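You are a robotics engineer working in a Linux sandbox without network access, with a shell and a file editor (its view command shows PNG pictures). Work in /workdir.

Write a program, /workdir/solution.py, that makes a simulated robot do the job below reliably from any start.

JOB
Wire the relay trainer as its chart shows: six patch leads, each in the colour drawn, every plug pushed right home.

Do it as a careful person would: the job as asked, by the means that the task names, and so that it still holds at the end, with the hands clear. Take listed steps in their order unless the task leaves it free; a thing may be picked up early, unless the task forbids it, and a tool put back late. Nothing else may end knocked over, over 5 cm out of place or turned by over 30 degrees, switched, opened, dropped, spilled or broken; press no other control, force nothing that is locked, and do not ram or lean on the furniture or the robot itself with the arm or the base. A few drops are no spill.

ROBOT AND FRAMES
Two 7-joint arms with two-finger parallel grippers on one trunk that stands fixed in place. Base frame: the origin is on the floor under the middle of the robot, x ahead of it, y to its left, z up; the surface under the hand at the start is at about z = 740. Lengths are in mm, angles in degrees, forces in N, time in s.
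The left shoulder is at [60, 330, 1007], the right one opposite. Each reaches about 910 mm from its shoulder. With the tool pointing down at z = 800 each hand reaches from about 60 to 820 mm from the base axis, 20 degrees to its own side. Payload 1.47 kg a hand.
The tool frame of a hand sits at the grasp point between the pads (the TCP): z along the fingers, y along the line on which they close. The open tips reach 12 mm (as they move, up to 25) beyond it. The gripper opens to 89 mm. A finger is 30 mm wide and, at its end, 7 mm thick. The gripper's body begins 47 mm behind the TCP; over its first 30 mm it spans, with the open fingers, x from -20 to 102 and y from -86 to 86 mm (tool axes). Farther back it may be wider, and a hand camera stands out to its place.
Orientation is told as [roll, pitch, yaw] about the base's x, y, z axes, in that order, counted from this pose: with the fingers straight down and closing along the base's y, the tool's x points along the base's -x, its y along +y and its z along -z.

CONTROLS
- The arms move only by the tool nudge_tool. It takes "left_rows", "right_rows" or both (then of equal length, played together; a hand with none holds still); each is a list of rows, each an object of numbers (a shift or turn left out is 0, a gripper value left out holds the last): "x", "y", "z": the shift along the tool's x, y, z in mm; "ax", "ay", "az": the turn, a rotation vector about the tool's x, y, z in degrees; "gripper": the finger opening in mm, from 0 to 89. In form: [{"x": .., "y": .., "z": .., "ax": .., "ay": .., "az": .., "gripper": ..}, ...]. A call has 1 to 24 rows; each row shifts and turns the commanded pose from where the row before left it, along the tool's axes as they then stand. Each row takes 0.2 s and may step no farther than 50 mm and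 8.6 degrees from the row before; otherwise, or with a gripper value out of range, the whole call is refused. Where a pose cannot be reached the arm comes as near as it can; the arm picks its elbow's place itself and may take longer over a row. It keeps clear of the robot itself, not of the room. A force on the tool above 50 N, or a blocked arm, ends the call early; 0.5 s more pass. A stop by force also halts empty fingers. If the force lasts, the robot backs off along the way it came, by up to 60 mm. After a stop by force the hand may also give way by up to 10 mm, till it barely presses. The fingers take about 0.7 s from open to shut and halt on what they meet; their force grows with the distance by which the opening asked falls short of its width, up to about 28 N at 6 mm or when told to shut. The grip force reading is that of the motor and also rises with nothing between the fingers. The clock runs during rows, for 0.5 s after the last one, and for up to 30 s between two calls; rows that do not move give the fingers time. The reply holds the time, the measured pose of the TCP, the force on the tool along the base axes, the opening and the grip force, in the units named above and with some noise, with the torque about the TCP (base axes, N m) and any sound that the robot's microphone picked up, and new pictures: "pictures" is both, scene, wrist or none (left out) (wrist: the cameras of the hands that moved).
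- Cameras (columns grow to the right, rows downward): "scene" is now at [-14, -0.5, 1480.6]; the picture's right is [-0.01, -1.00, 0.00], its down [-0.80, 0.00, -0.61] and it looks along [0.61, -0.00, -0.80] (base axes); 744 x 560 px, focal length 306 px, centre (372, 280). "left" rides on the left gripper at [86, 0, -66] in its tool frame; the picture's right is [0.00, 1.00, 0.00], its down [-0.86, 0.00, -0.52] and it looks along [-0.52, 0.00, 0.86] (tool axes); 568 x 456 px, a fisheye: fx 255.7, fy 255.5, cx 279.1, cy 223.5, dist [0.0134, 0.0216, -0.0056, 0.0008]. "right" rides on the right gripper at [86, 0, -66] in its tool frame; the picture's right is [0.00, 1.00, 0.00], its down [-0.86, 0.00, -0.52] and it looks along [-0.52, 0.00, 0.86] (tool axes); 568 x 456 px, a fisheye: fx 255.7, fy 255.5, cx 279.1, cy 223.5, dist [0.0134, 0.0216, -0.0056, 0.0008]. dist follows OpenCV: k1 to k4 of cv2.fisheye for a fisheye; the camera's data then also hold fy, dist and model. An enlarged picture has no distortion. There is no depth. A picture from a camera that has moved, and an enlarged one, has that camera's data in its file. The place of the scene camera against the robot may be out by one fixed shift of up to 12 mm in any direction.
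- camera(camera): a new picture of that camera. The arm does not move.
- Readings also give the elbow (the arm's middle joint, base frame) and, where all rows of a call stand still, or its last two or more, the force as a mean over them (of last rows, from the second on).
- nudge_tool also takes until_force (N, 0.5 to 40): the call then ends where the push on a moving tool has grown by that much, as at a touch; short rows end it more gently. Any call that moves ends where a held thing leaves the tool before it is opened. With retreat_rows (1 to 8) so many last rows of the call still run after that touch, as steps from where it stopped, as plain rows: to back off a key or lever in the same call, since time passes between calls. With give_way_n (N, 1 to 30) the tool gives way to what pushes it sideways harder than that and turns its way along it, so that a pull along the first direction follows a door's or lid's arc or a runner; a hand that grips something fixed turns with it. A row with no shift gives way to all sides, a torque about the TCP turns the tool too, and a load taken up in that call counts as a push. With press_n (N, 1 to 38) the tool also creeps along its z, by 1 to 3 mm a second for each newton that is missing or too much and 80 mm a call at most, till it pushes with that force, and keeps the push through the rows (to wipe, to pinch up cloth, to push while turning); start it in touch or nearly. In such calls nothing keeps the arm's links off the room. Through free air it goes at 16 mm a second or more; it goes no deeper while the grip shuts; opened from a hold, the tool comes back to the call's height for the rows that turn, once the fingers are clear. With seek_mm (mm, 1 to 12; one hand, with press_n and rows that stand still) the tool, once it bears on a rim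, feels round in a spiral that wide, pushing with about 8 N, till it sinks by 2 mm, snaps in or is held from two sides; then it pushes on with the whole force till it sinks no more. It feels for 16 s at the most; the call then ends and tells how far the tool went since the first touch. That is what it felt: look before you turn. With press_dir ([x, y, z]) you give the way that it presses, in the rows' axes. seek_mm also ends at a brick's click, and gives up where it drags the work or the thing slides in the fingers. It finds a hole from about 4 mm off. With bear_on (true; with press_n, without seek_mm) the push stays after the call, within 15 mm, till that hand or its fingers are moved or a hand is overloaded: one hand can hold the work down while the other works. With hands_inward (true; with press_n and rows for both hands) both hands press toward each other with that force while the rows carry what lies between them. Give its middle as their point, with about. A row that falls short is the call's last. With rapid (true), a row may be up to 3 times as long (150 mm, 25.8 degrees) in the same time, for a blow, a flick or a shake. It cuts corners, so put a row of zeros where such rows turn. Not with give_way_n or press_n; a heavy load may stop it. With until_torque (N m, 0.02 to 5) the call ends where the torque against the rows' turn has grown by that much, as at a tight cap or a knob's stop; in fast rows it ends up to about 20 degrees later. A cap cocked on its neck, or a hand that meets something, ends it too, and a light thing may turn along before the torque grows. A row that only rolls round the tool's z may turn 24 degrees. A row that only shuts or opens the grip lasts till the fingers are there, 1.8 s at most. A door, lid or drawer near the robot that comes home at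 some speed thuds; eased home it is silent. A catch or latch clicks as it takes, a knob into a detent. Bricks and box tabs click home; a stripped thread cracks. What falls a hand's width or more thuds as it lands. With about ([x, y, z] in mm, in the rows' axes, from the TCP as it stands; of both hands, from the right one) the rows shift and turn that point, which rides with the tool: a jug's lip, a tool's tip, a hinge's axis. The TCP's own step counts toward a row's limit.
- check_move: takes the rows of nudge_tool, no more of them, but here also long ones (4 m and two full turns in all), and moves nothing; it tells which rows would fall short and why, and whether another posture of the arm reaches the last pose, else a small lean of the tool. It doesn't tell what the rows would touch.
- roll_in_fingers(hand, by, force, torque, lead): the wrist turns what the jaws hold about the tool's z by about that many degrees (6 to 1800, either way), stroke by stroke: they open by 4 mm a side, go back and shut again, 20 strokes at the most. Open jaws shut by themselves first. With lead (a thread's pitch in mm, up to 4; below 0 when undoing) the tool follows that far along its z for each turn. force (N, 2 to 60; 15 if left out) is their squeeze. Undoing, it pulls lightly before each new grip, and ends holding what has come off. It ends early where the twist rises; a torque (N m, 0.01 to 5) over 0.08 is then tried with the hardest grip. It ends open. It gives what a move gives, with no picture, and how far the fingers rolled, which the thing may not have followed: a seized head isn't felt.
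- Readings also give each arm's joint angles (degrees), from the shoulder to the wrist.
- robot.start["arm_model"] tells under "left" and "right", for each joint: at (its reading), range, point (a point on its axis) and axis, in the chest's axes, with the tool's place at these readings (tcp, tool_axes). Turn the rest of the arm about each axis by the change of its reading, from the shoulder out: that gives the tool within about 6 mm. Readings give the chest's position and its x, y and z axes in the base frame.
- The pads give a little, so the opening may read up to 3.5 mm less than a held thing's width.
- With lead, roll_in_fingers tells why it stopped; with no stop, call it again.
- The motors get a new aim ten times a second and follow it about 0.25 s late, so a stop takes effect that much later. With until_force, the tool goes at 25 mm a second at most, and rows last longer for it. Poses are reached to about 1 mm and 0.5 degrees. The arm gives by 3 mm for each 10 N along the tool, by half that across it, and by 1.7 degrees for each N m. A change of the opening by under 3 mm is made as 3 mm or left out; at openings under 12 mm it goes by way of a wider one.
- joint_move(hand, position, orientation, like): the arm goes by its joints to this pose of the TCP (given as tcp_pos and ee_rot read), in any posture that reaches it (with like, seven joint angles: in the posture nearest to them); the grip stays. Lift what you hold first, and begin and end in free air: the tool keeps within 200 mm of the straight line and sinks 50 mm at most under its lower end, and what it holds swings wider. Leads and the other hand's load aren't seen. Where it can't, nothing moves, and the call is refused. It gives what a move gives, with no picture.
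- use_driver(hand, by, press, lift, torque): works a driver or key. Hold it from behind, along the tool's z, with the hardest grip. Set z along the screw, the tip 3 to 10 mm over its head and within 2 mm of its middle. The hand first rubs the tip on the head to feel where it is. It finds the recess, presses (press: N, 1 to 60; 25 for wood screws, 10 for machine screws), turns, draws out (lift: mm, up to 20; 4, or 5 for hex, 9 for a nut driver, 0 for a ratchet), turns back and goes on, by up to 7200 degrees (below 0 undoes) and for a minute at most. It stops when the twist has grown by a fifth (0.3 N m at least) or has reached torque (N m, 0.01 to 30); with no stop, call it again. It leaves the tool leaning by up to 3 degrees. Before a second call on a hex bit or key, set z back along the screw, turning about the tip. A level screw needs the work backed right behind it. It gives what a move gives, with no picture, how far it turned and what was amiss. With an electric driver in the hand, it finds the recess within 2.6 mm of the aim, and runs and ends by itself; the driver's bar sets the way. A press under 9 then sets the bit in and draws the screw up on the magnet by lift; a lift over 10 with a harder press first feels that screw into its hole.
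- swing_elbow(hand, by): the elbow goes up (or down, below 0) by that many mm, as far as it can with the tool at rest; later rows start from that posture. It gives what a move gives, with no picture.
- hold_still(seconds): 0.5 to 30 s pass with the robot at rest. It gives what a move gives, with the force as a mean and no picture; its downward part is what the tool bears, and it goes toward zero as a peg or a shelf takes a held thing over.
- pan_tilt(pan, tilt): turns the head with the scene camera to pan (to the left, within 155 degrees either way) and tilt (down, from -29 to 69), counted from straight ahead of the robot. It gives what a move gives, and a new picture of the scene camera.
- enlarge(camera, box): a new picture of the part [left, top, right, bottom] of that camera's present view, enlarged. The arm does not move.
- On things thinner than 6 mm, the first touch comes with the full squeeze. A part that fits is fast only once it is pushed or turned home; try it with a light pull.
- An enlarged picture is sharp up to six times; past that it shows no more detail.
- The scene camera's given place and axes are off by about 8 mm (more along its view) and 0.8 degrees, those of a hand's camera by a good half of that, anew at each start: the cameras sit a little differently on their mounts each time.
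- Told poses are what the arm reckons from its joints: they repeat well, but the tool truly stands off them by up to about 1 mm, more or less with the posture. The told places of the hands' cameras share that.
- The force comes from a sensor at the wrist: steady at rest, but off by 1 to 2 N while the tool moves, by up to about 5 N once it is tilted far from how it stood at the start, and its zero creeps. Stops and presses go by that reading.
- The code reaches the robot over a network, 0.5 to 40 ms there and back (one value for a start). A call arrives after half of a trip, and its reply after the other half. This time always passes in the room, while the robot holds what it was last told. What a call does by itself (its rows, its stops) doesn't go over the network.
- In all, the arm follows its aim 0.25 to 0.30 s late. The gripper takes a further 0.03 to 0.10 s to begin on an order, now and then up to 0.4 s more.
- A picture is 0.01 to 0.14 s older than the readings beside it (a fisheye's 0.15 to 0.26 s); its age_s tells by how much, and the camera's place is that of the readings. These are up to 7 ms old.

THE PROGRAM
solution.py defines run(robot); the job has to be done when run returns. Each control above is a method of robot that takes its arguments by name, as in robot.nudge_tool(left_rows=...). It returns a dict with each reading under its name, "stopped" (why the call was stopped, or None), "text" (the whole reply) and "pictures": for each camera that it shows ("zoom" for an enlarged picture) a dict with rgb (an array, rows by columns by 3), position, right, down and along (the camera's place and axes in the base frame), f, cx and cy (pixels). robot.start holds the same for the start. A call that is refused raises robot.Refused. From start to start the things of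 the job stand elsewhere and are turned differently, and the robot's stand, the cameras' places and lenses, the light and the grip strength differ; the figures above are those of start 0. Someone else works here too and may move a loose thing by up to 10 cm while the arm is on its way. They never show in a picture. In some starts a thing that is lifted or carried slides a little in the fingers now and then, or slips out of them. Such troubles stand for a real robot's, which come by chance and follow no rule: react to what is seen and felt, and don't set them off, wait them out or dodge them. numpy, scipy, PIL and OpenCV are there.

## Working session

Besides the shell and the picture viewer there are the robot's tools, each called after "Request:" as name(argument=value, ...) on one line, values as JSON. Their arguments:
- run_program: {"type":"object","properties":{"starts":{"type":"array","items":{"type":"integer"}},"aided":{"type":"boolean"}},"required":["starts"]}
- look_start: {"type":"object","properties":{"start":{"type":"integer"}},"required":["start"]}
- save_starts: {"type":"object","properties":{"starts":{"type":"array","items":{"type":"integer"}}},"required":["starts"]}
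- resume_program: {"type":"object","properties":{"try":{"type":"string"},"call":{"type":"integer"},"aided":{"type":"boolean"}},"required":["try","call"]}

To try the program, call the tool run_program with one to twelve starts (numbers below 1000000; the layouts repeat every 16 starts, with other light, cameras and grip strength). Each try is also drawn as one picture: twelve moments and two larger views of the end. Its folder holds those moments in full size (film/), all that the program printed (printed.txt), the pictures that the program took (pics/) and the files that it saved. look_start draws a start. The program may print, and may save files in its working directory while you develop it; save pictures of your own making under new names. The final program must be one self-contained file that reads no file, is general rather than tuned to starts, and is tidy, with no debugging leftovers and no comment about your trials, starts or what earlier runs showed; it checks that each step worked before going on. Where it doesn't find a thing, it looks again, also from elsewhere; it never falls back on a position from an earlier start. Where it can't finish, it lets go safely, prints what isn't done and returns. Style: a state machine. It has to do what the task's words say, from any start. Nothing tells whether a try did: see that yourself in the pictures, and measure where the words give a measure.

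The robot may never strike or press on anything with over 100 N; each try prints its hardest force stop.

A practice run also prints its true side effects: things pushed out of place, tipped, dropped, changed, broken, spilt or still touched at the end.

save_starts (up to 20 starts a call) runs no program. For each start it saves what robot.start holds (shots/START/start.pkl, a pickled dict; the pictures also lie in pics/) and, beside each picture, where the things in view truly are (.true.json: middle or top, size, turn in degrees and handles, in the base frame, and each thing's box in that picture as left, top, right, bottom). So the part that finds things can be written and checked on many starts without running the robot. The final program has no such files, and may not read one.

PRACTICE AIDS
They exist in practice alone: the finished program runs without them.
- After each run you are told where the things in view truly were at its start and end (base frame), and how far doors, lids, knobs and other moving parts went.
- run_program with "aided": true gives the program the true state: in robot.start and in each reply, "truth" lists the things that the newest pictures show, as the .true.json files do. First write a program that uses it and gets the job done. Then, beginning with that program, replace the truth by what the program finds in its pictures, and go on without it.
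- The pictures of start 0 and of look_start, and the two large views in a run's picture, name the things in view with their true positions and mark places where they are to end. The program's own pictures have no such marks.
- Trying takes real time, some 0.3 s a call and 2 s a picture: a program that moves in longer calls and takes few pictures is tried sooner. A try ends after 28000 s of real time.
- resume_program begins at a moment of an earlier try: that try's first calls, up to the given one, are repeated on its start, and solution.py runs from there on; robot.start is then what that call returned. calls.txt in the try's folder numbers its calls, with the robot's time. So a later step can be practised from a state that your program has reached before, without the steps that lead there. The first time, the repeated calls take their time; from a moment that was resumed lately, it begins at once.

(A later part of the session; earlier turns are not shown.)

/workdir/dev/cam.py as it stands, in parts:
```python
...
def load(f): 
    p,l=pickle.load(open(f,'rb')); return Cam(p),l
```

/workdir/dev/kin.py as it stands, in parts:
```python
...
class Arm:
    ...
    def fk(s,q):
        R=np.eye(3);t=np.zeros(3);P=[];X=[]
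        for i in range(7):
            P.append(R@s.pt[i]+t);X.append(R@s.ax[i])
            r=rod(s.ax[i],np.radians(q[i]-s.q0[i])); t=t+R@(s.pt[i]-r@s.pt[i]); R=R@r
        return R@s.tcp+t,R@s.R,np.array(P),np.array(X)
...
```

View /workdir/v/m.png

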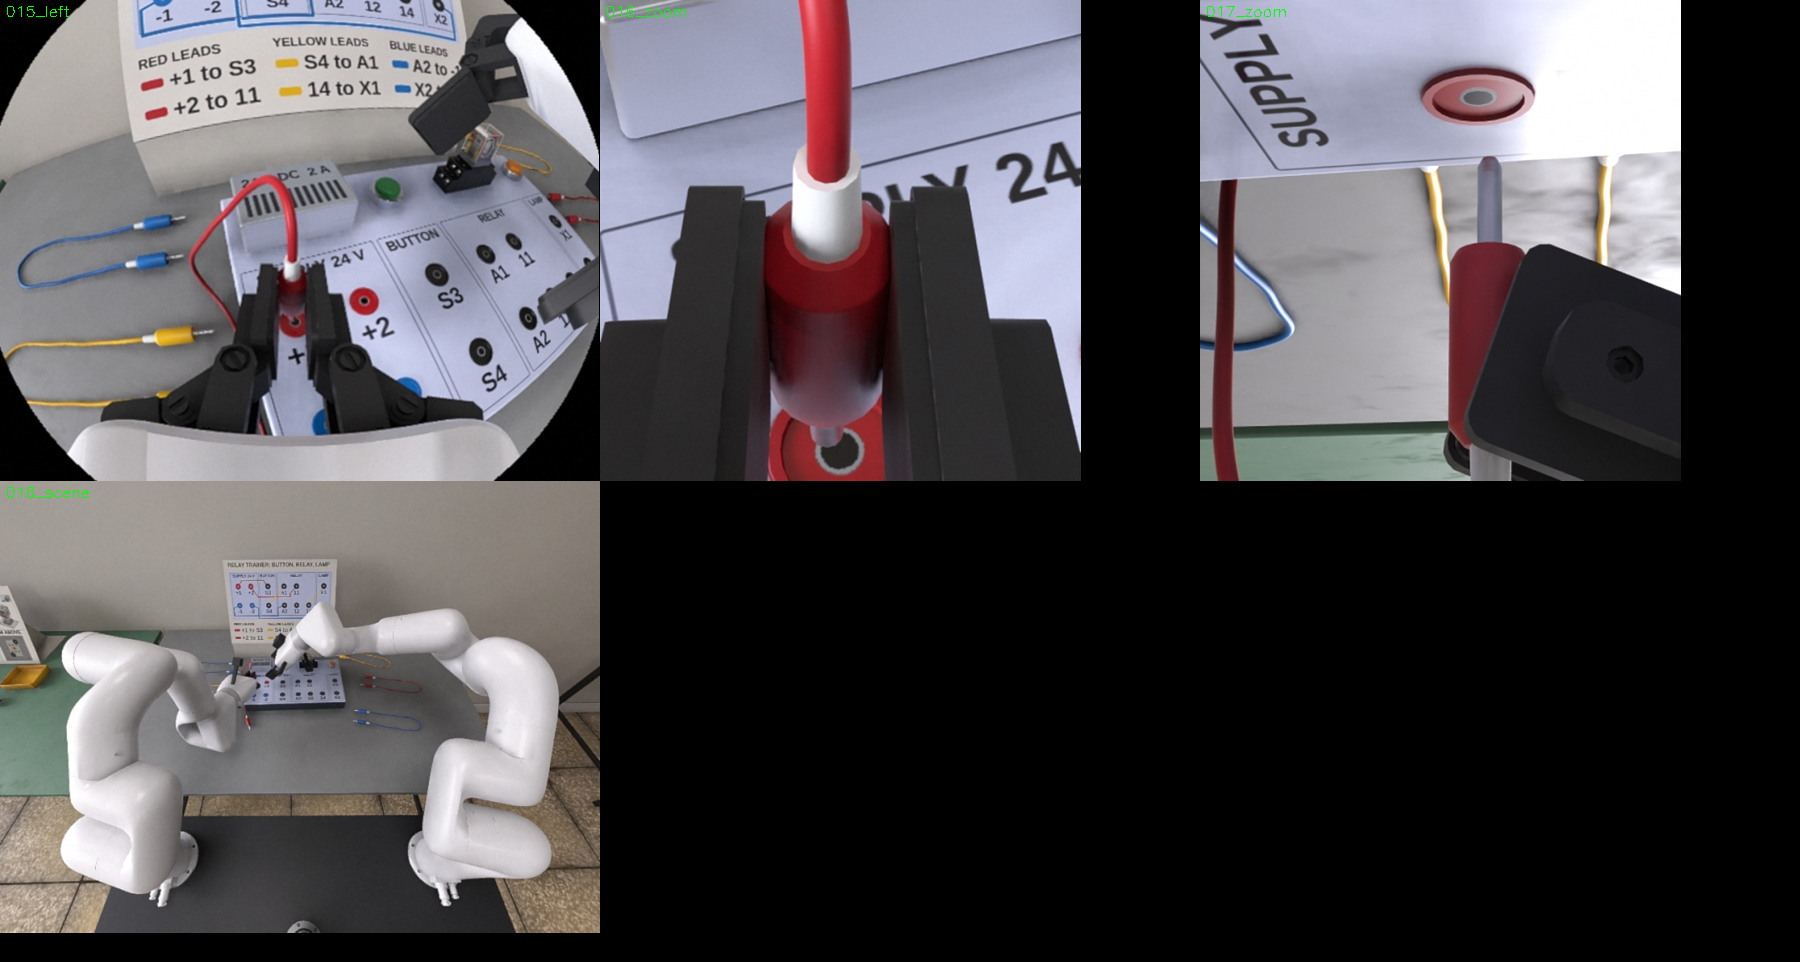

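```bash
cd /workdir; python3 - <<'E'
import pickle,numpy as np,cv2,sys
sys.path.insert(0,'dev')
from kin import Arm
np.set_printoptions(precision=1,suppress=True,linewidth=150)
ims=[]
for s in range(16):
    st=pickle.load(open(f'shots/{s}/start.pkl','rb'))
    ims.append(cv2.resize(st['pictures']['scene']['rgb'][70:400,130:610,::-1],(480,330)))
    if s<3 or s==9:
        print(s,st['chest position'],st['chest axes'],st['head pan, tilt'],st['left_tcp_pos'],st['right_tcp_pos'])
st=pickle.load(open(f'shots/0/start.pkl','rb'))
print(st.keys())
A=Arm(st,'left');print(A.rng.T)
p,R,P,X=A.fk([0,0,0,90,0,0,0]);print(p,R,P,X,sep='\n')
p,R,P,X=A.fk([16,40,0,140,0,-70,0]);print(p,P,sep='\n')
print({k:v for k,v in st['pictures']['left'].items() if k!='rgb'})
cv2.imwrite('v/m.png',np.vstack([np.hstack(ims[i:i+4]) for i in range(0,16,4)]))
E
cat runs/010_start0/printed.txt | cut -c1-260 | tail -12; cat dev/e6.py
```

```text
0 [0.0, -0.1, 1006.8] [[1.0, -0.0002, 0.0], [0.0002, 1.0, 0.0], [0.0, 0.0, 1.0]] [-0.3, 52.7] [374.8, 271.5, 1065.7] [447.0, -117.1, 1031.9]
1 [-0.1, -0.2, 1007.1] [[1.0, -0.0002, 0.0], [0.0002, 1.0, 0.0], [0.0, 0.0, 1.0]] [-8.4, 51.5] [440.5, 143.3, 1015.7] [436.0, -155.0, 1008.5]
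2 [-0.1, 0.0, 1006.9] [[1.0, -0.0002, 0.0], [0.0002, 1.0, 0.0], [0.0, 0.0, 1.0]] [-3.7, 45.5] [426.4, 180.7, 1025.5] [351.0, -605.0, 1055.9]
9 [0.0, -0.1, 1006.9] [[1.0, -0.0002, 0.0], [0.0002, 1.0, 0.0], [0.0, 0.0, 1.0]] [-1.1, 48.9] [370.2, 127.2, 1082.3] [424.7, -184.6, 1082.7]
dict_keys(['stopped', 'text', 'time_s', 'left_tcp_pos', 'left_ee_rot', 'left_force', 'left_torque', 'left_gripper_width', 'left_grip_force', 'left_joint angles', 'left_elbow', 'right_tcp_pos', 'right_ee_rot', 'right_force', 'right_torque', 'right_gripper_width', 'right_grip_force', 'right_joint angles', 'right_elbow', 'chest position', 'chest axes', 'head pan, tilt', 'pictures', 'arm_model'])
[[-175. -116. -175.   -3. -175.  -95. -175.]
 [ 175.  118.  175.  181.  175.  178.  175.]]
[ 701.9  329.8 1453.3]
[[-0. -0.  1.]
 [ 0. -1. -0.]
 [ 1.  0.  0.]]
[[  60.1  329.9 1006.8]
 [  60.1  329.9 1006.8]
 [  60.1  329.9 1299.7]
 [ 112.6  329.9 1299.8]
 [ 455.1  329.9 1377.3]
 [ 455.1  329.9 1377.3]
 [ 552.1  329.8 1453.3]]
[[ 0.  0. -1.]
 [ 0.  1.  0.]
 [-0. -0. -1.]
 [ 0.  1. -0.]
 [-1.  0. -0.]
 [ 0.  1. -0.]
 [-1.  0. -0.]]
[602.2 174.3 842. ]
[[  60.1  329.9 1006.8]
 [  60.1  329.9 1006.8]
 [ 241.1  278.  1231.2]
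 [ 279.8  266.9 1197.5]
 [ 354.3  245.5  855. ]
 [ 354.3  245.5  855. ]
 [ 466.9  213.2  893.3]]
{'position': array([ 287.9,  272.1, 1132.1]), 'right': array([ 0.,  1., -0.]), 'down': array([ 0.9, -0. ,  0.5]), 'along': array([ 0.5, -0. , -0.9]), 'f': 255.7, 'cx': 279.1, 'cy': 223.5, 'fy': 255.5, 'dist': array([ 0.,  0., -0.,  0.]), 'model': 'fisheye', 'age_s': 0.209}
right_force: [-0.1, 0.1, -0.3]
right_mean force: [-0.18, 0.11, -0.43]
right_torque: [0.03, -0.02, 0.0]
right_gripper_width: 88.9
right_grip_force: 0.2
right_joint angles: [-12.6, 54.4, 57.8, 92.6, -20.3, 29.7, 134.3]
right_elbow: [318.0, -342.0, 1155.0]
left joints allow a turn about the tool's z of: [280.0, -280.0]
chest position: [-0.6, -0.1, 1007.0]
chest axes: [[1.0, 0.0, 0.0008], [0.0, 1.0, 0.0002], [-0.0008, -0.0002, 1.0]]
head pan, tilt: [-0.3, 52.7]
heard: snap
def run(robot):
    b=Bot(robot)
    np.set_printoptions(precision=1,suppress=True)
    h='left'; lean=20
    A=Arm(robot.start,h)
    def jq(p,R,like):
        q,e=A.ik(np.array(p,float),R,like); print('ik',q,e)
        jm(b,h,np.array(p,float),R,[float(v) for v in q])
    az=-73; u=np.array([np.cos(np.radians(az)),np.sin(np.radians(az)),0])
    c=np.array([436,162,740.])
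    R=graspR(az,lean)
    corner=c+u*(13.5-31)
    p=corner-R@[15,0,25]
    jq(p+[0,0,80],R,[20,18,9,135,20,40,70])
    b.move(h,p+[0,0,10],R,grip=28)
    touch(b,h,[0,0,-1],20,3,2)
    b.move(h,b.pose(h)[0]+[0,0,.3])
    b.grip(h,0,3)
    b.move(h,b.pose(h)[0]+[0,0,60])
    hp,hR=b.pose(h)
    tip=(c+u*29.5+[0,0,66.5]-hp)@hR
    print('tip',tip)
    S=np.array([624,178,791.])
    jq([520,170,880],graspR(160,0),[12,9,8,120,0,50,-9])
    R=insR(-15,lean)
    jq(S+[-20,0,60]-R@tip,R,[20,30,0,143,0,-66,0])
    b.move(h,S+[0,0,5]-R@tip,R,step=20)
    p,RR=look_pose(np.array([600,-10,880.]),S+[0,0,20])
    jm(b,'right',p,RR,[20,40,0,100,-60,50,100])
    b.pic('left','d')
    b.pic('left','d2',[230,210,330,310])
    zoom_at(b,'right',S+[0,0,20],50,'f')
    b.pic('scene')
```

View /workdir/v/m.png

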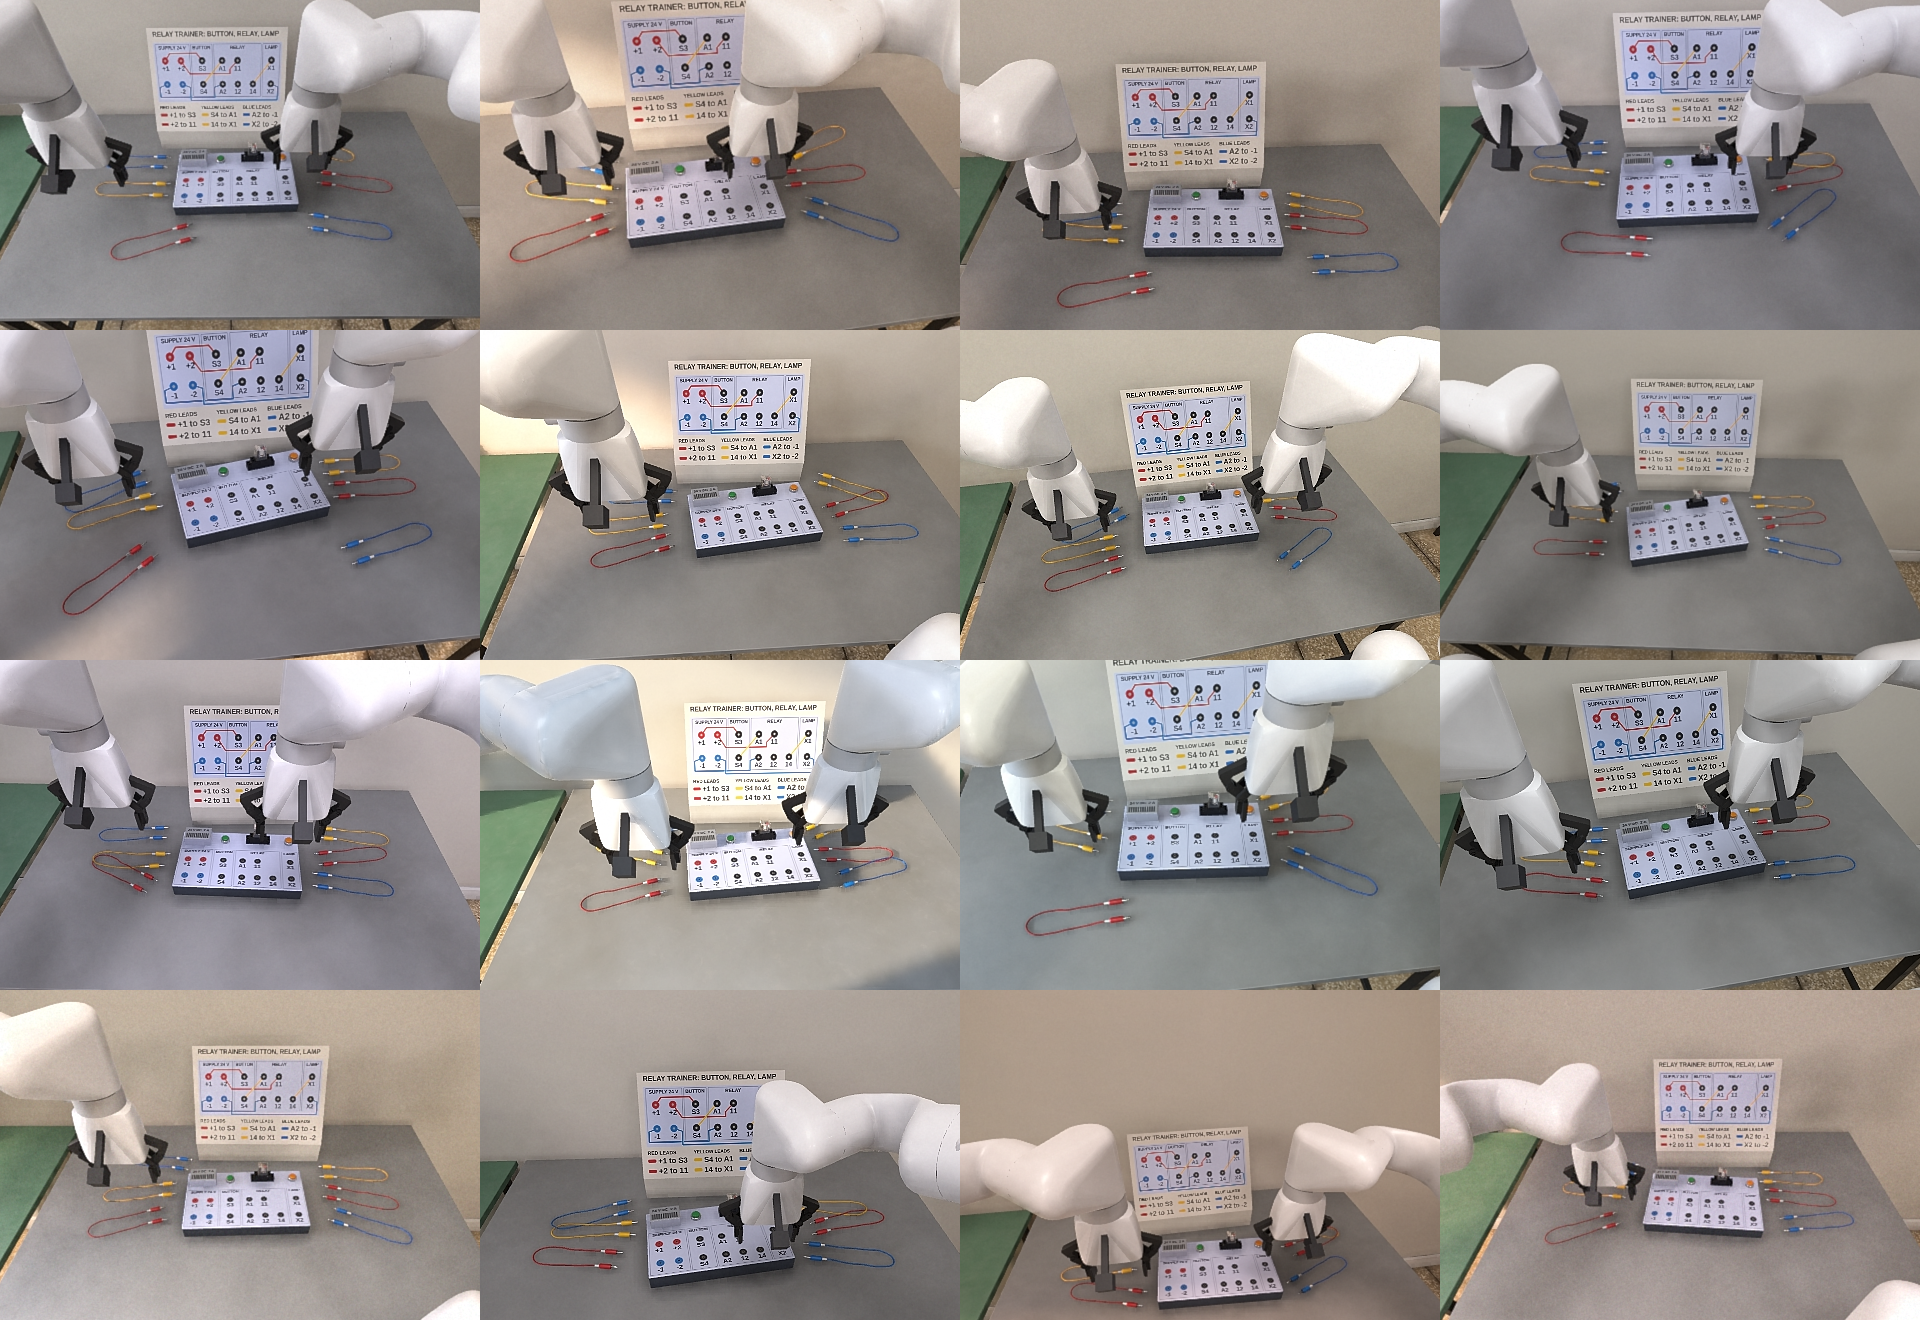

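```bash
mkdir -p /workdir/dev/src; cd /workdir/dev/src
cat > 0_head.py <<'E'
"""Wire the relay trainer as its chart shows.

The job is a state machine (class Job). It finds the trainer, reads the chart and then, plug by
plug, finds, picks, carries, starts and seats, checking each step before it goes on.
Lengths are in mm, angles in degrees, forces in N.
"""
import itertools
from dataclasses import dataclass

import cv2
import numpy as np
from scipy.optimize import least_squares, minimize
from scipy.sparse import coo_matrix
from scipy.sparse.csgraph import dijkstra
from scipy.spatial.transform import Rotation

# The trainer, in its own frame: origin amid the panel at the height of the socket collars,
# x towards its back, y to its left.
SOCKETS = {
    "+1": (-8.9, 150.7), "+2": (-8.9, 105.7), "S3": (-8.9, 45.6), "A1": (-8.9, -11.4),
    "11": (-8.9, -55.2), "X1": (-8.9, -151.3),
    "-1": (-70.9, 150.7), "-2": (-70.9, 105.7), "S4": (-70.9, 45.6), "A2": (-70.9, -11.4),
    "12": (-70.9, -55.2), "14": (-70.9, -99.3), "X2": (-70.9, -151.3),
}
SOCKETS = {name: np.array([x, y, 0.0]) for name, (x, y) in SOCKETS.items()}
COLLAR_RADIUS = 9.3
PANEL_LEVEL = -1.3
COLLAR_FLOOR = -0.8
TABLE_LEVEL = -46.3
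TRAINER_BLOCKS = [  # x from, x to, y from, y to, top
    (-110, 110, -180, 180, PANEL_LEVEL),
    (43, 104, 90, 174, 33),      # supply
    (58, 92, 29, 63, 22),        # button
    (58, 94, -94, -16, 66),      # relay
    (58, 92, -168, -134, 22),    # lamp
]
NOMINAL_TABLE = 740.0
CHART_SCALE = 1.08
CHART_TILT = 22.0

# A plug, by the distance from the tip of its pin.
PIN_END, BODY_MIDDLE, SHOULDER, TAIL = 16.0, 31.5, 47.5, 59.0
BODY_RADIUS = 6.6
BODY_RINGS = [(16.0, 5.3), (18.5, 6.6), (45.0, 6.6), (48.0, 4.1)]  # distance, radius
CORD_SPAN = 310.0  # how far apart the two tails of a lead may be held
COLOURS = ("red", "yellow", "blue")

UP = np.array([0.0, 0.0, 1.0])
TOOL_DOWN = np.diag([-1.0, 1.0, -1.0])


# ---------------------------------------------------------------- geometry

def unit(v):
    return v / np.maximum(np.linalg.norm(v, axis=-1, keepdims=True), 1e-9)


def distance(a, b):
    return np.linalg.norm(np.subtract(a, b), axis=-1)


def turn(rotvec):
    return Rotation.from_rotvec(rotvec, degrees=True).as_matrix()


def turn_of(matrix):
    return Rotation.from_matrix(matrix).as_rotvec(degrees=True)


def direction(azimuth, elevation=0.0):
    a, e = np.radians(azimuth), np.radians(elevation)
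    return np.array([np.cos(a) * np.cos(e), np.sin(a) * np.cos(e), np.sin(e)])


def azimuth_of(v):
    return np.degrees(np.arctan2(v[1], v[0]))


def elevation_of(v):
    return np.degrees(np.arctan2(v[2], np.hypot(v[0], v[1])))


def tool_axes(camera_side, pitch):
    """Tool axes with the camera on that side (an azimuth) and the fingers raised towards it by
    `pitch` from straight down; below 0 the hand leans over the camera's side."""
    return turn(UP * (camera_side - 180)) @ TOOL_DOWN @ turn([0, pitch, 0])


def grid(xs, ys):
    """Points (x, y, 0) with x along the rows and y along the columns."""
    x, y = np.meshgrid(xs, ys, indexing="ij")
    return np.stack([x, y, np.zeros_like(x)], -1).astype(float)


@dataclass
class Frame:
    origin: np.ndarray
    axes: np.ndarray

    def out(self, points):
        return np.asarray(points, float) @ self.axes.T + self.origin

    def into(self, points):
        return (np.asarray(points, float) - self.origin) @ self.axes

    def shifted(self, by):
        return Frame(self.origin + by, self.axes)

    @property
    def yaw(self):
        return azimuth_of(self.axes[:, 1]) - 90


@dataclass
class Rod:
    """Where a plug is: the tip of its pin and the way that the pin points."""
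    tip: np.ndarray
    axis: np.ndarray

    @staticmethod
    def around(middle, axis):
        return Rod(middle + BODY_MIDDLE * axis, axis)

    def at(self, along):
        return self.tip - np.multiply.outer(along, self.axis)

    @property
    def middle(self):
        return self.at(BODY_MIDDLE)

    def flipped(self):
        return Rod.around(self.middle, -self.axis)

    def out(self, frame):
        return Rod(frame.out(self.tip), frame.axes @ self.axis)

    def into(self, frame):
        return Rod(frame.into(self.tip), self.axis @ frame.axes)

    def rings(self, profile, count=24):
        """Points on circles round the axis, given as (distance from the tip, radius)."""
        side = unit(np.cross(self.axis, np.eye(3)[np.argmin(np.abs(self.axis))]))
        angles = np.linspace(0, 2 * np.pi, count, endpoint=False)[:, None]
        circle = np.cos(angles) * side + np.sin(angles) * np.cross(self.axis, side)
        return np.concatenate([self.at(along) + radius * circle for along, radius in profile])

E
cat > 1_view.py <<'E'

# ---------------------------------------------------------------- pictures

class View:
    """A picture with its camera. `mount` holds the axes of what carries the camera and `error`
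    the camera's true shift and turn against its told place, in these axes."""

    def __init__(self, picture, mount, error):
        self.picture, self.mount = picture, mount
        self.rgb = picture["rgb"]
        u, _, vt = np.linalg.svd(np.array([picture[k] for k in ("right", "down", "along")]).T)
        self.frame = Frame(np.array(picture["position"]) + mount @ error[:3],
                           turn(mount @ error[3:]) @ u @ vt)
        self.focal = np.array([picture["f"], picture.get("fy", picture["f"])])
        self.centre = np.array([picture["cx"], picture["cy"]])
        self.fisheye = picture["dist"] if picture.get("model") == "fisheye" else None

    def corrected(self, error):
        return View(self.picture, self.mount, error)

    def project(self, points):
        q = self.frame.into(points)
        if self.fisheye is None:
            return q[..., :2] / np.maximum(q[..., 2:], 1e-3) * self.focal + self.centre
        off_axis = np.hypot(q[..., 0], q[..., 1]) + 1e-9
        angle = np.arctan2(off_axis, q[..., 2])
        bent = angle * np.polyval([*self.fisheye[::-1], 1.0], np.minimum(angle, 1.4) ** 2)
        return q[..., :2] * (bent / off_axis)[..., None] * self.focal + self.centre

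    def shows(self, points, border=2):
        pixels = self.project(points)
        inside = np.all((pixels >= border) & (pixels < np.array(self.rgb.shape[1::-1]) - border), -1)
        if self.fisheye is not None:
            inside &= distance(pixels, self.centre) < 1.08 * self.focal[0] - border
        return inside

    def pixels_per_mm(self, point):
        return self.focal[0] / distance(point, self.frame.origin)

    def sample(self, points, image=None):
        """The picture, or an image of its size, at a two-dimensional array of points."""
        pixels = np.clip(self.project(points), -1e4, 1e4).astype(np.float32)
        return cv2.remap(self.rgb if image is None else image, pixels[..., 0], pixels[..., 1],
                         cv2.INTER_LINEAR)

    def box_round(self, points, least=45):
        """A box for enlarging, of the picture's proportions, that holds these points."""
        pixels = self.project(points).reshape(-1, 2)
        size = np.array(self.rgb.shape[1::-1])
        shape = size / size[0] if self.fisheye is None else np.ones(2)
        half = shape * max(least, np.max(np.ptp(pixels, axis=0) / 2 / shape))
        half = np.minimum(half, size / 2 - 1)
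        middle = np.clip((pixels.min(0) + pixels.max(0)) / 2, half, size - half)
        return [int(v) for v in (*(middle - half), *(middle + half))]


def lightness(rgb):
    """High on white and grey, low on black and on any strong colour."""
    return rgb.min(-1).astype(np.float32)


def tint(rgb, colour):
    """How strongly each pixel has that colour: about 0 on grey and 0.7 on a lead."""
    r, g, b = np.moveaxis(rgb.astype(np.float32), -1, 0)
    if colour == "red":
        excess = r - np.maximum(g, b) - np.maximum(g - b, 0)
    elif colour == "yellow":
        excess = np.minimum(np.minimum(r, g) - b, 2.5 * g - 1.2 * r - b)
    else:
        excess = np.minimum(b - r, 2.5 * (b - g))
    return np.maximum(excess, 0) / (np.maximum(np.maximum(r, g), b) + 15)


def disc(diameter):
    size = max(1, int(round(diameter))) | 1
    return cv2.getStructuringElement(cv2.MORPH_ELLIPSE, (size, size))


def best_match(image, template):
    """Score of the template's best place, and its offset (row, column) from the image's middle."""
    scores = cv2.matchTemplate(image, template, cv2.TM_CCOEFF_NORMED)
    peak = np.array(np.unravel_index(np.argmax(scores), scores.shape))
    offset = peak - (np.array(scores.shape) - 1) / 2
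    if np.any(peak == 0) or np.any(peak == np.array(scores.shape) - 1):
        return 0.0, offset
    top = scores[tuple(peak)]
    for axis, step in enumerate(np.eye(2, dtype=int)):
        before, after = scores[tuple(peak - step)], scores[tuple(peak + step)]
        offset[axis] += (before - after) / min(2 * (before + after - 2 * top), -1e-6)
    return float(top), offset


def span(half, step):
    return np.arange(-round(half / step), round(half / step) + 1) * step


# ---------------------------------------------------------------- the panel

def draw_collars(points, centres):
    gap = np.min([distance(points, centre) for centre in centres], axis=0)
    return np.clip(gap - COLLAR_RADIUS + 0.5, 0, 1).astype(np.float32)


def find_socket_field(view, frames, reach):
    """Of these planes, the one on which the view best shows the pattern of the sockets, within
    `reach` (x, y) of its origin. Gives the score and the frame, shifted onto the pattern."""
    step, middle = 2.0, np.array([-40.0, 0.0, 0.0])
    template = draw_collars(grid(span(46, step), span(166, step)) + middle, SOCKETS.values())
    points = grid(span(46 + reach[0], step), span(166 + reach[1], step)) + middle
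    light = cv2.GaussianBlur(np.log(lightness(view.rgb) + 30), (0, 0), 0.8)
    found = []
    for frame in frames:
        flat = view.sample(frame.out(points), light)
        flat = flat - cv2.morphologyEx(flat, cv2.MORPH_CLOSE, np.ones((15, 15)))
        score, offset = best_match(flat, template)
        found.append((score, Frame(frame.out([*offset * step, 0]), frame.axes)))
    return max(found, key=lambda item: item[0])


def find_collars(view, frame, names, reach, least=0.8):
    """Where the view shows these sockets' collars, as points in the frame's plane."""
    step = 0.5
    template = draw_collars(grid(span(13, step), span(13, step)), [np.zeros(3)])
    window = grid(span(13 + reach, step), span(13 + reach, step))
    light = lightness(view.rgb)
    found = {}
    for name in names:
        score, offset = best_match(view.sample(frame.out(window + SOCKETS[name]), light), template)
        point = frame.out(SOCKETS[name] + [*offset * step, 0])
        if score > least and view.shows(point, border=15):
            found[name] = point
    return found


def fit_panel(views, panel, error, move_panel):
    """Fit the error of the views' camera, and the panel's place with it, to the collars seen.
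    Gives the error, the panel, the number of collars seen in each view and the misfit in mm."""
    def unpack(x):
        return x[:6], Frame(panel.origin + x[6:9], turn(UP * x[9]) @ panel.axes)

    sightings = []
    for view in views:
        view = view.corrected(error)
        score, seen = find_socket_field(
            view, [Frame(panel.origin, turn(UP * a) @ panel.axes) for a in (-3, 0, 3)], (40, 40))
        collars = find_collars(view, seen, SOCKETS, reach=10)
        sightings.append((np.array([SOCKETS[name] for name in collars]).reshape(-1, 3),
                          view.project(np.reshape(list(collars.values()), (-1, 3)))))

    def misfits(x):
        trial, frame = unpack(x)
        return np.concatenate([
            (view.corrected(trial).project(frame.out(places)) - pixels).ravel()
            / view.pixels_per_mm(panel.origin) for view, (places, pixels) in zip(views, sightings)])

    weights = np.array([0.03] * 3 + [0.3] * 3 + [0.001 if move_panel else 100] * 4)
    fit = least_squares(lambda x: np.r_[misfits(x), x * weights], np.r_[error, np.zeros(4)],
                        loss="soft_l1", f_scale=0.5)
    counts = [len(places) for places, _ in sightings]
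    misfit = np.percentile(np.abs(misfits(fit.x)), 90) if sum(counts) else np.inf
    return *unpack(fit.x), counts, misfit

E
cat > /workdir/dev/build.sh <<'E'
#!/bin/bash
# build.sh [debug-file] -> solution.py ; dev/lib.py is the importable copy
cd /workdir/dev
cat src/[0-9]_*.py > lib.py
if [ -n "$1" ]; then cat lib.py "$@" > ../solution.py; else cp lib.py ../solution.py; fi
python3 -m py_compile ../solution.py && wc -l lib.py
E
chmod +x /workdir/dev/build.sh; cd /workdir/dev; cat src/[0-9]_*.py > lib.py
cat > u1.py <<'E'
from lib import *
import pickle,time
np.set_printoptions(precision=2,suppress=True,linewidth=160)
d='/workdir/runs/011_start0/'
def ld(n,h=None):
    p,l=pickle.load(open(d+n+'.pkl','rb'))
    m=np.eye(3) if h is None else Rotation.from_euler('xyz',l[h+'_ee_rot'],degrees=True).as_matrix()@TOOL_DOWN
    return View(p,m,np.zeros(6))
for n in ('s0','table'):
    v=ld(n);t=time.time()
    s,f=find_socket_field(v,[Frame(np.array([620,0,786.]),turn(UP*a)) for a in range(-44,45,2)],(250,400));print(s,f.origin,f.yaw,time.time()-t)
for h in ('left','right'):
    vs=[ld(f'c{h}{k}',h) for k in range(6)]
    for sub in ([0,1,2,3,4,5],[0,2,4,5],[1,2,3,5],[1,2,5],[0,2,5],[1,3,5],[0,1,2,5]):
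        t=time.time();e,p,c,m=fit_panel([vs[k] for k in sub],f,np.zeros(6),True)
        print(h,sub,e,p.origin,round(p.yaw,2),c,round(m,2),round(time.time()-t,1))
e,p2,c,m=fit_panel([v],p,np.zeros(6),False);print(e,c,m)
for s in range(16):
    st=pickle.load(open(f'/workdir/shots/{s}/start.pkl','rb'));v=View(st['pictures']['scene'],np.eye(3),np.zeros(6))
    sc,f=find_socket_field(v,[Frame(np.array([620,0,786.]),turn(UP*a)) for a in range(-44,45,2)],(250,400));print(s,round(sc,2),f.origin,round(f.yaw))
E
python3 u1.py
```

```text
0.8761184215545654 [645.79  18.16 786.  ] 2.0 0.7233741283416748
0.8999731540679932 [644.85  17.51 786.  ] 2.0 0.6644032001495361
left [0, 1, 2, 3, 4, 5] [-5.2   0.09  1.99 -0.47 -0.11 -0.55] [635.84  25.93 786.32] 1.5 [13, 8, 13, 9, 10, 7] 0.56 0.3
left [0, 2, 4, 5] [-5.35  0.11  2.08 -0.47 -0.13 -0.52] [635.66  25.98 786.13] 1.55 [13, 13, 10, 7] 0.44 0.2
left [1, 2, 3, 5] [-5.35  0.01  2.02 -0.51  0.03 -0.69] [636.2   25.89 786.21] 1.55 [8, 13, 9, 7] 0.27 0.2
left [1, 2, 5] [-6.19  0.07  1.84 -0.49  0.23 -0.68] [636.16  25.99 786.24] 1.55 [8, 13, 7] 0.18 0.2
left [0, 2, 5] [-6.05 -0.08  1.84 -0.49  0.09 -0.72] [635.77  26.24 786.2 ] 1.71 [13, 13, 7] 0.31 0.1
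left [1, 3, 5] [-4.87 -0.08  2.35 -0.53 -0.13 -0.69] [636.18  25.93 786.38] 1.55 [8, 9, 7] 0.28 0.1
left [0, 1, 2, 5] [-6.11  0.16  1.82 -0.47  0.12 -0.65] [635.86  26.19 786.16] 1.61 [13, 8, 13, 7] 0.43 0.2
right [0, 1, 2, 3, 4, 5] [-7.18 -5.53  6.73 -0.24  0.43  0.2 ] [636.    26.11 786.09] 1.4 [13, 7, 13, 10, 12, 10] 0.73 0.3
right [0, 2, 4, 5] [-6.32 -5.29  6.59 -0.24  0.29  0.34] [635.9   26.02 786.75] 1.28 [13, 13, 12, 10] 0.35 0.2
right [1, 2, 3, 5] [-6.77 -5.64  6.61 -0.29  0.21  0.26] [635.78  25.98 785.73] 1.37 [7, 13, 10, 10] 0.67 0.2
right [1, 2, 5] [-6.01 -6.11  6.78 -0.25  0.11  0.39] [635.59  26.78 786.32] 1.29 [7, 13, 10] 0.25 0.2
right [0, 2, 5] [-5.96 -5.13  6.61 -0.2   0.19  0.39] [635.94  25.97 786.66] 1.24 [13, 13, 10] 0.22 0.2
right [1, 3, 5] [-6.91 -5.69  7.2  -0.25  0.12  0.17] [636.08  25.87 785.33] 1.37 [7, 10, 10] 0.25 0.2
right [0, 1, 2, 5] [-6.16 -5.47  6.71 -0.23  0.21  0.3 ] [636.01  26.19 786.34] 1.33 [13, 7, 13, 10] 0.52 0.2
[ 3.06  4.08 -7.55  0.52  0.24 -0.09] [13] 0.08999904293155701
0 0.87 [645.72  18.12 786.  ] 2
1 0.83 [602.35 -54.26 786.  ] 0
2 0.9 [666.19 -79.01 786.  ] -4
3 0.85 [629.49  -2.71 786.  ] 4
4 0.81 [658.39 -86.65 786.  ] 10
5 0.71 [ 703.71 -149.56  786.  ] 6
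6 0.86 [ 672.28 -129.68  786.  ] -2
7 0.86 [624.69  14.01 786.  ] 12
8 0.85 [621.4   30.35 786.  ] -2
9 0.89 [654.17 -92.25 786.  ] 6
10 0.9 [627.1  -59.15 786.  ] -4
11 0.77 [ 678.81 -152.77  786.  ] 4
12 0.86 [598.76  -1.52 786.  ] 2
13 0.72 [650.64 -29.69 786.  ] 6
14 0.9 [ 585.88 -153.89  786.  ] -4
15 0.87 [593.08 -59.38 786.  ] -4
```

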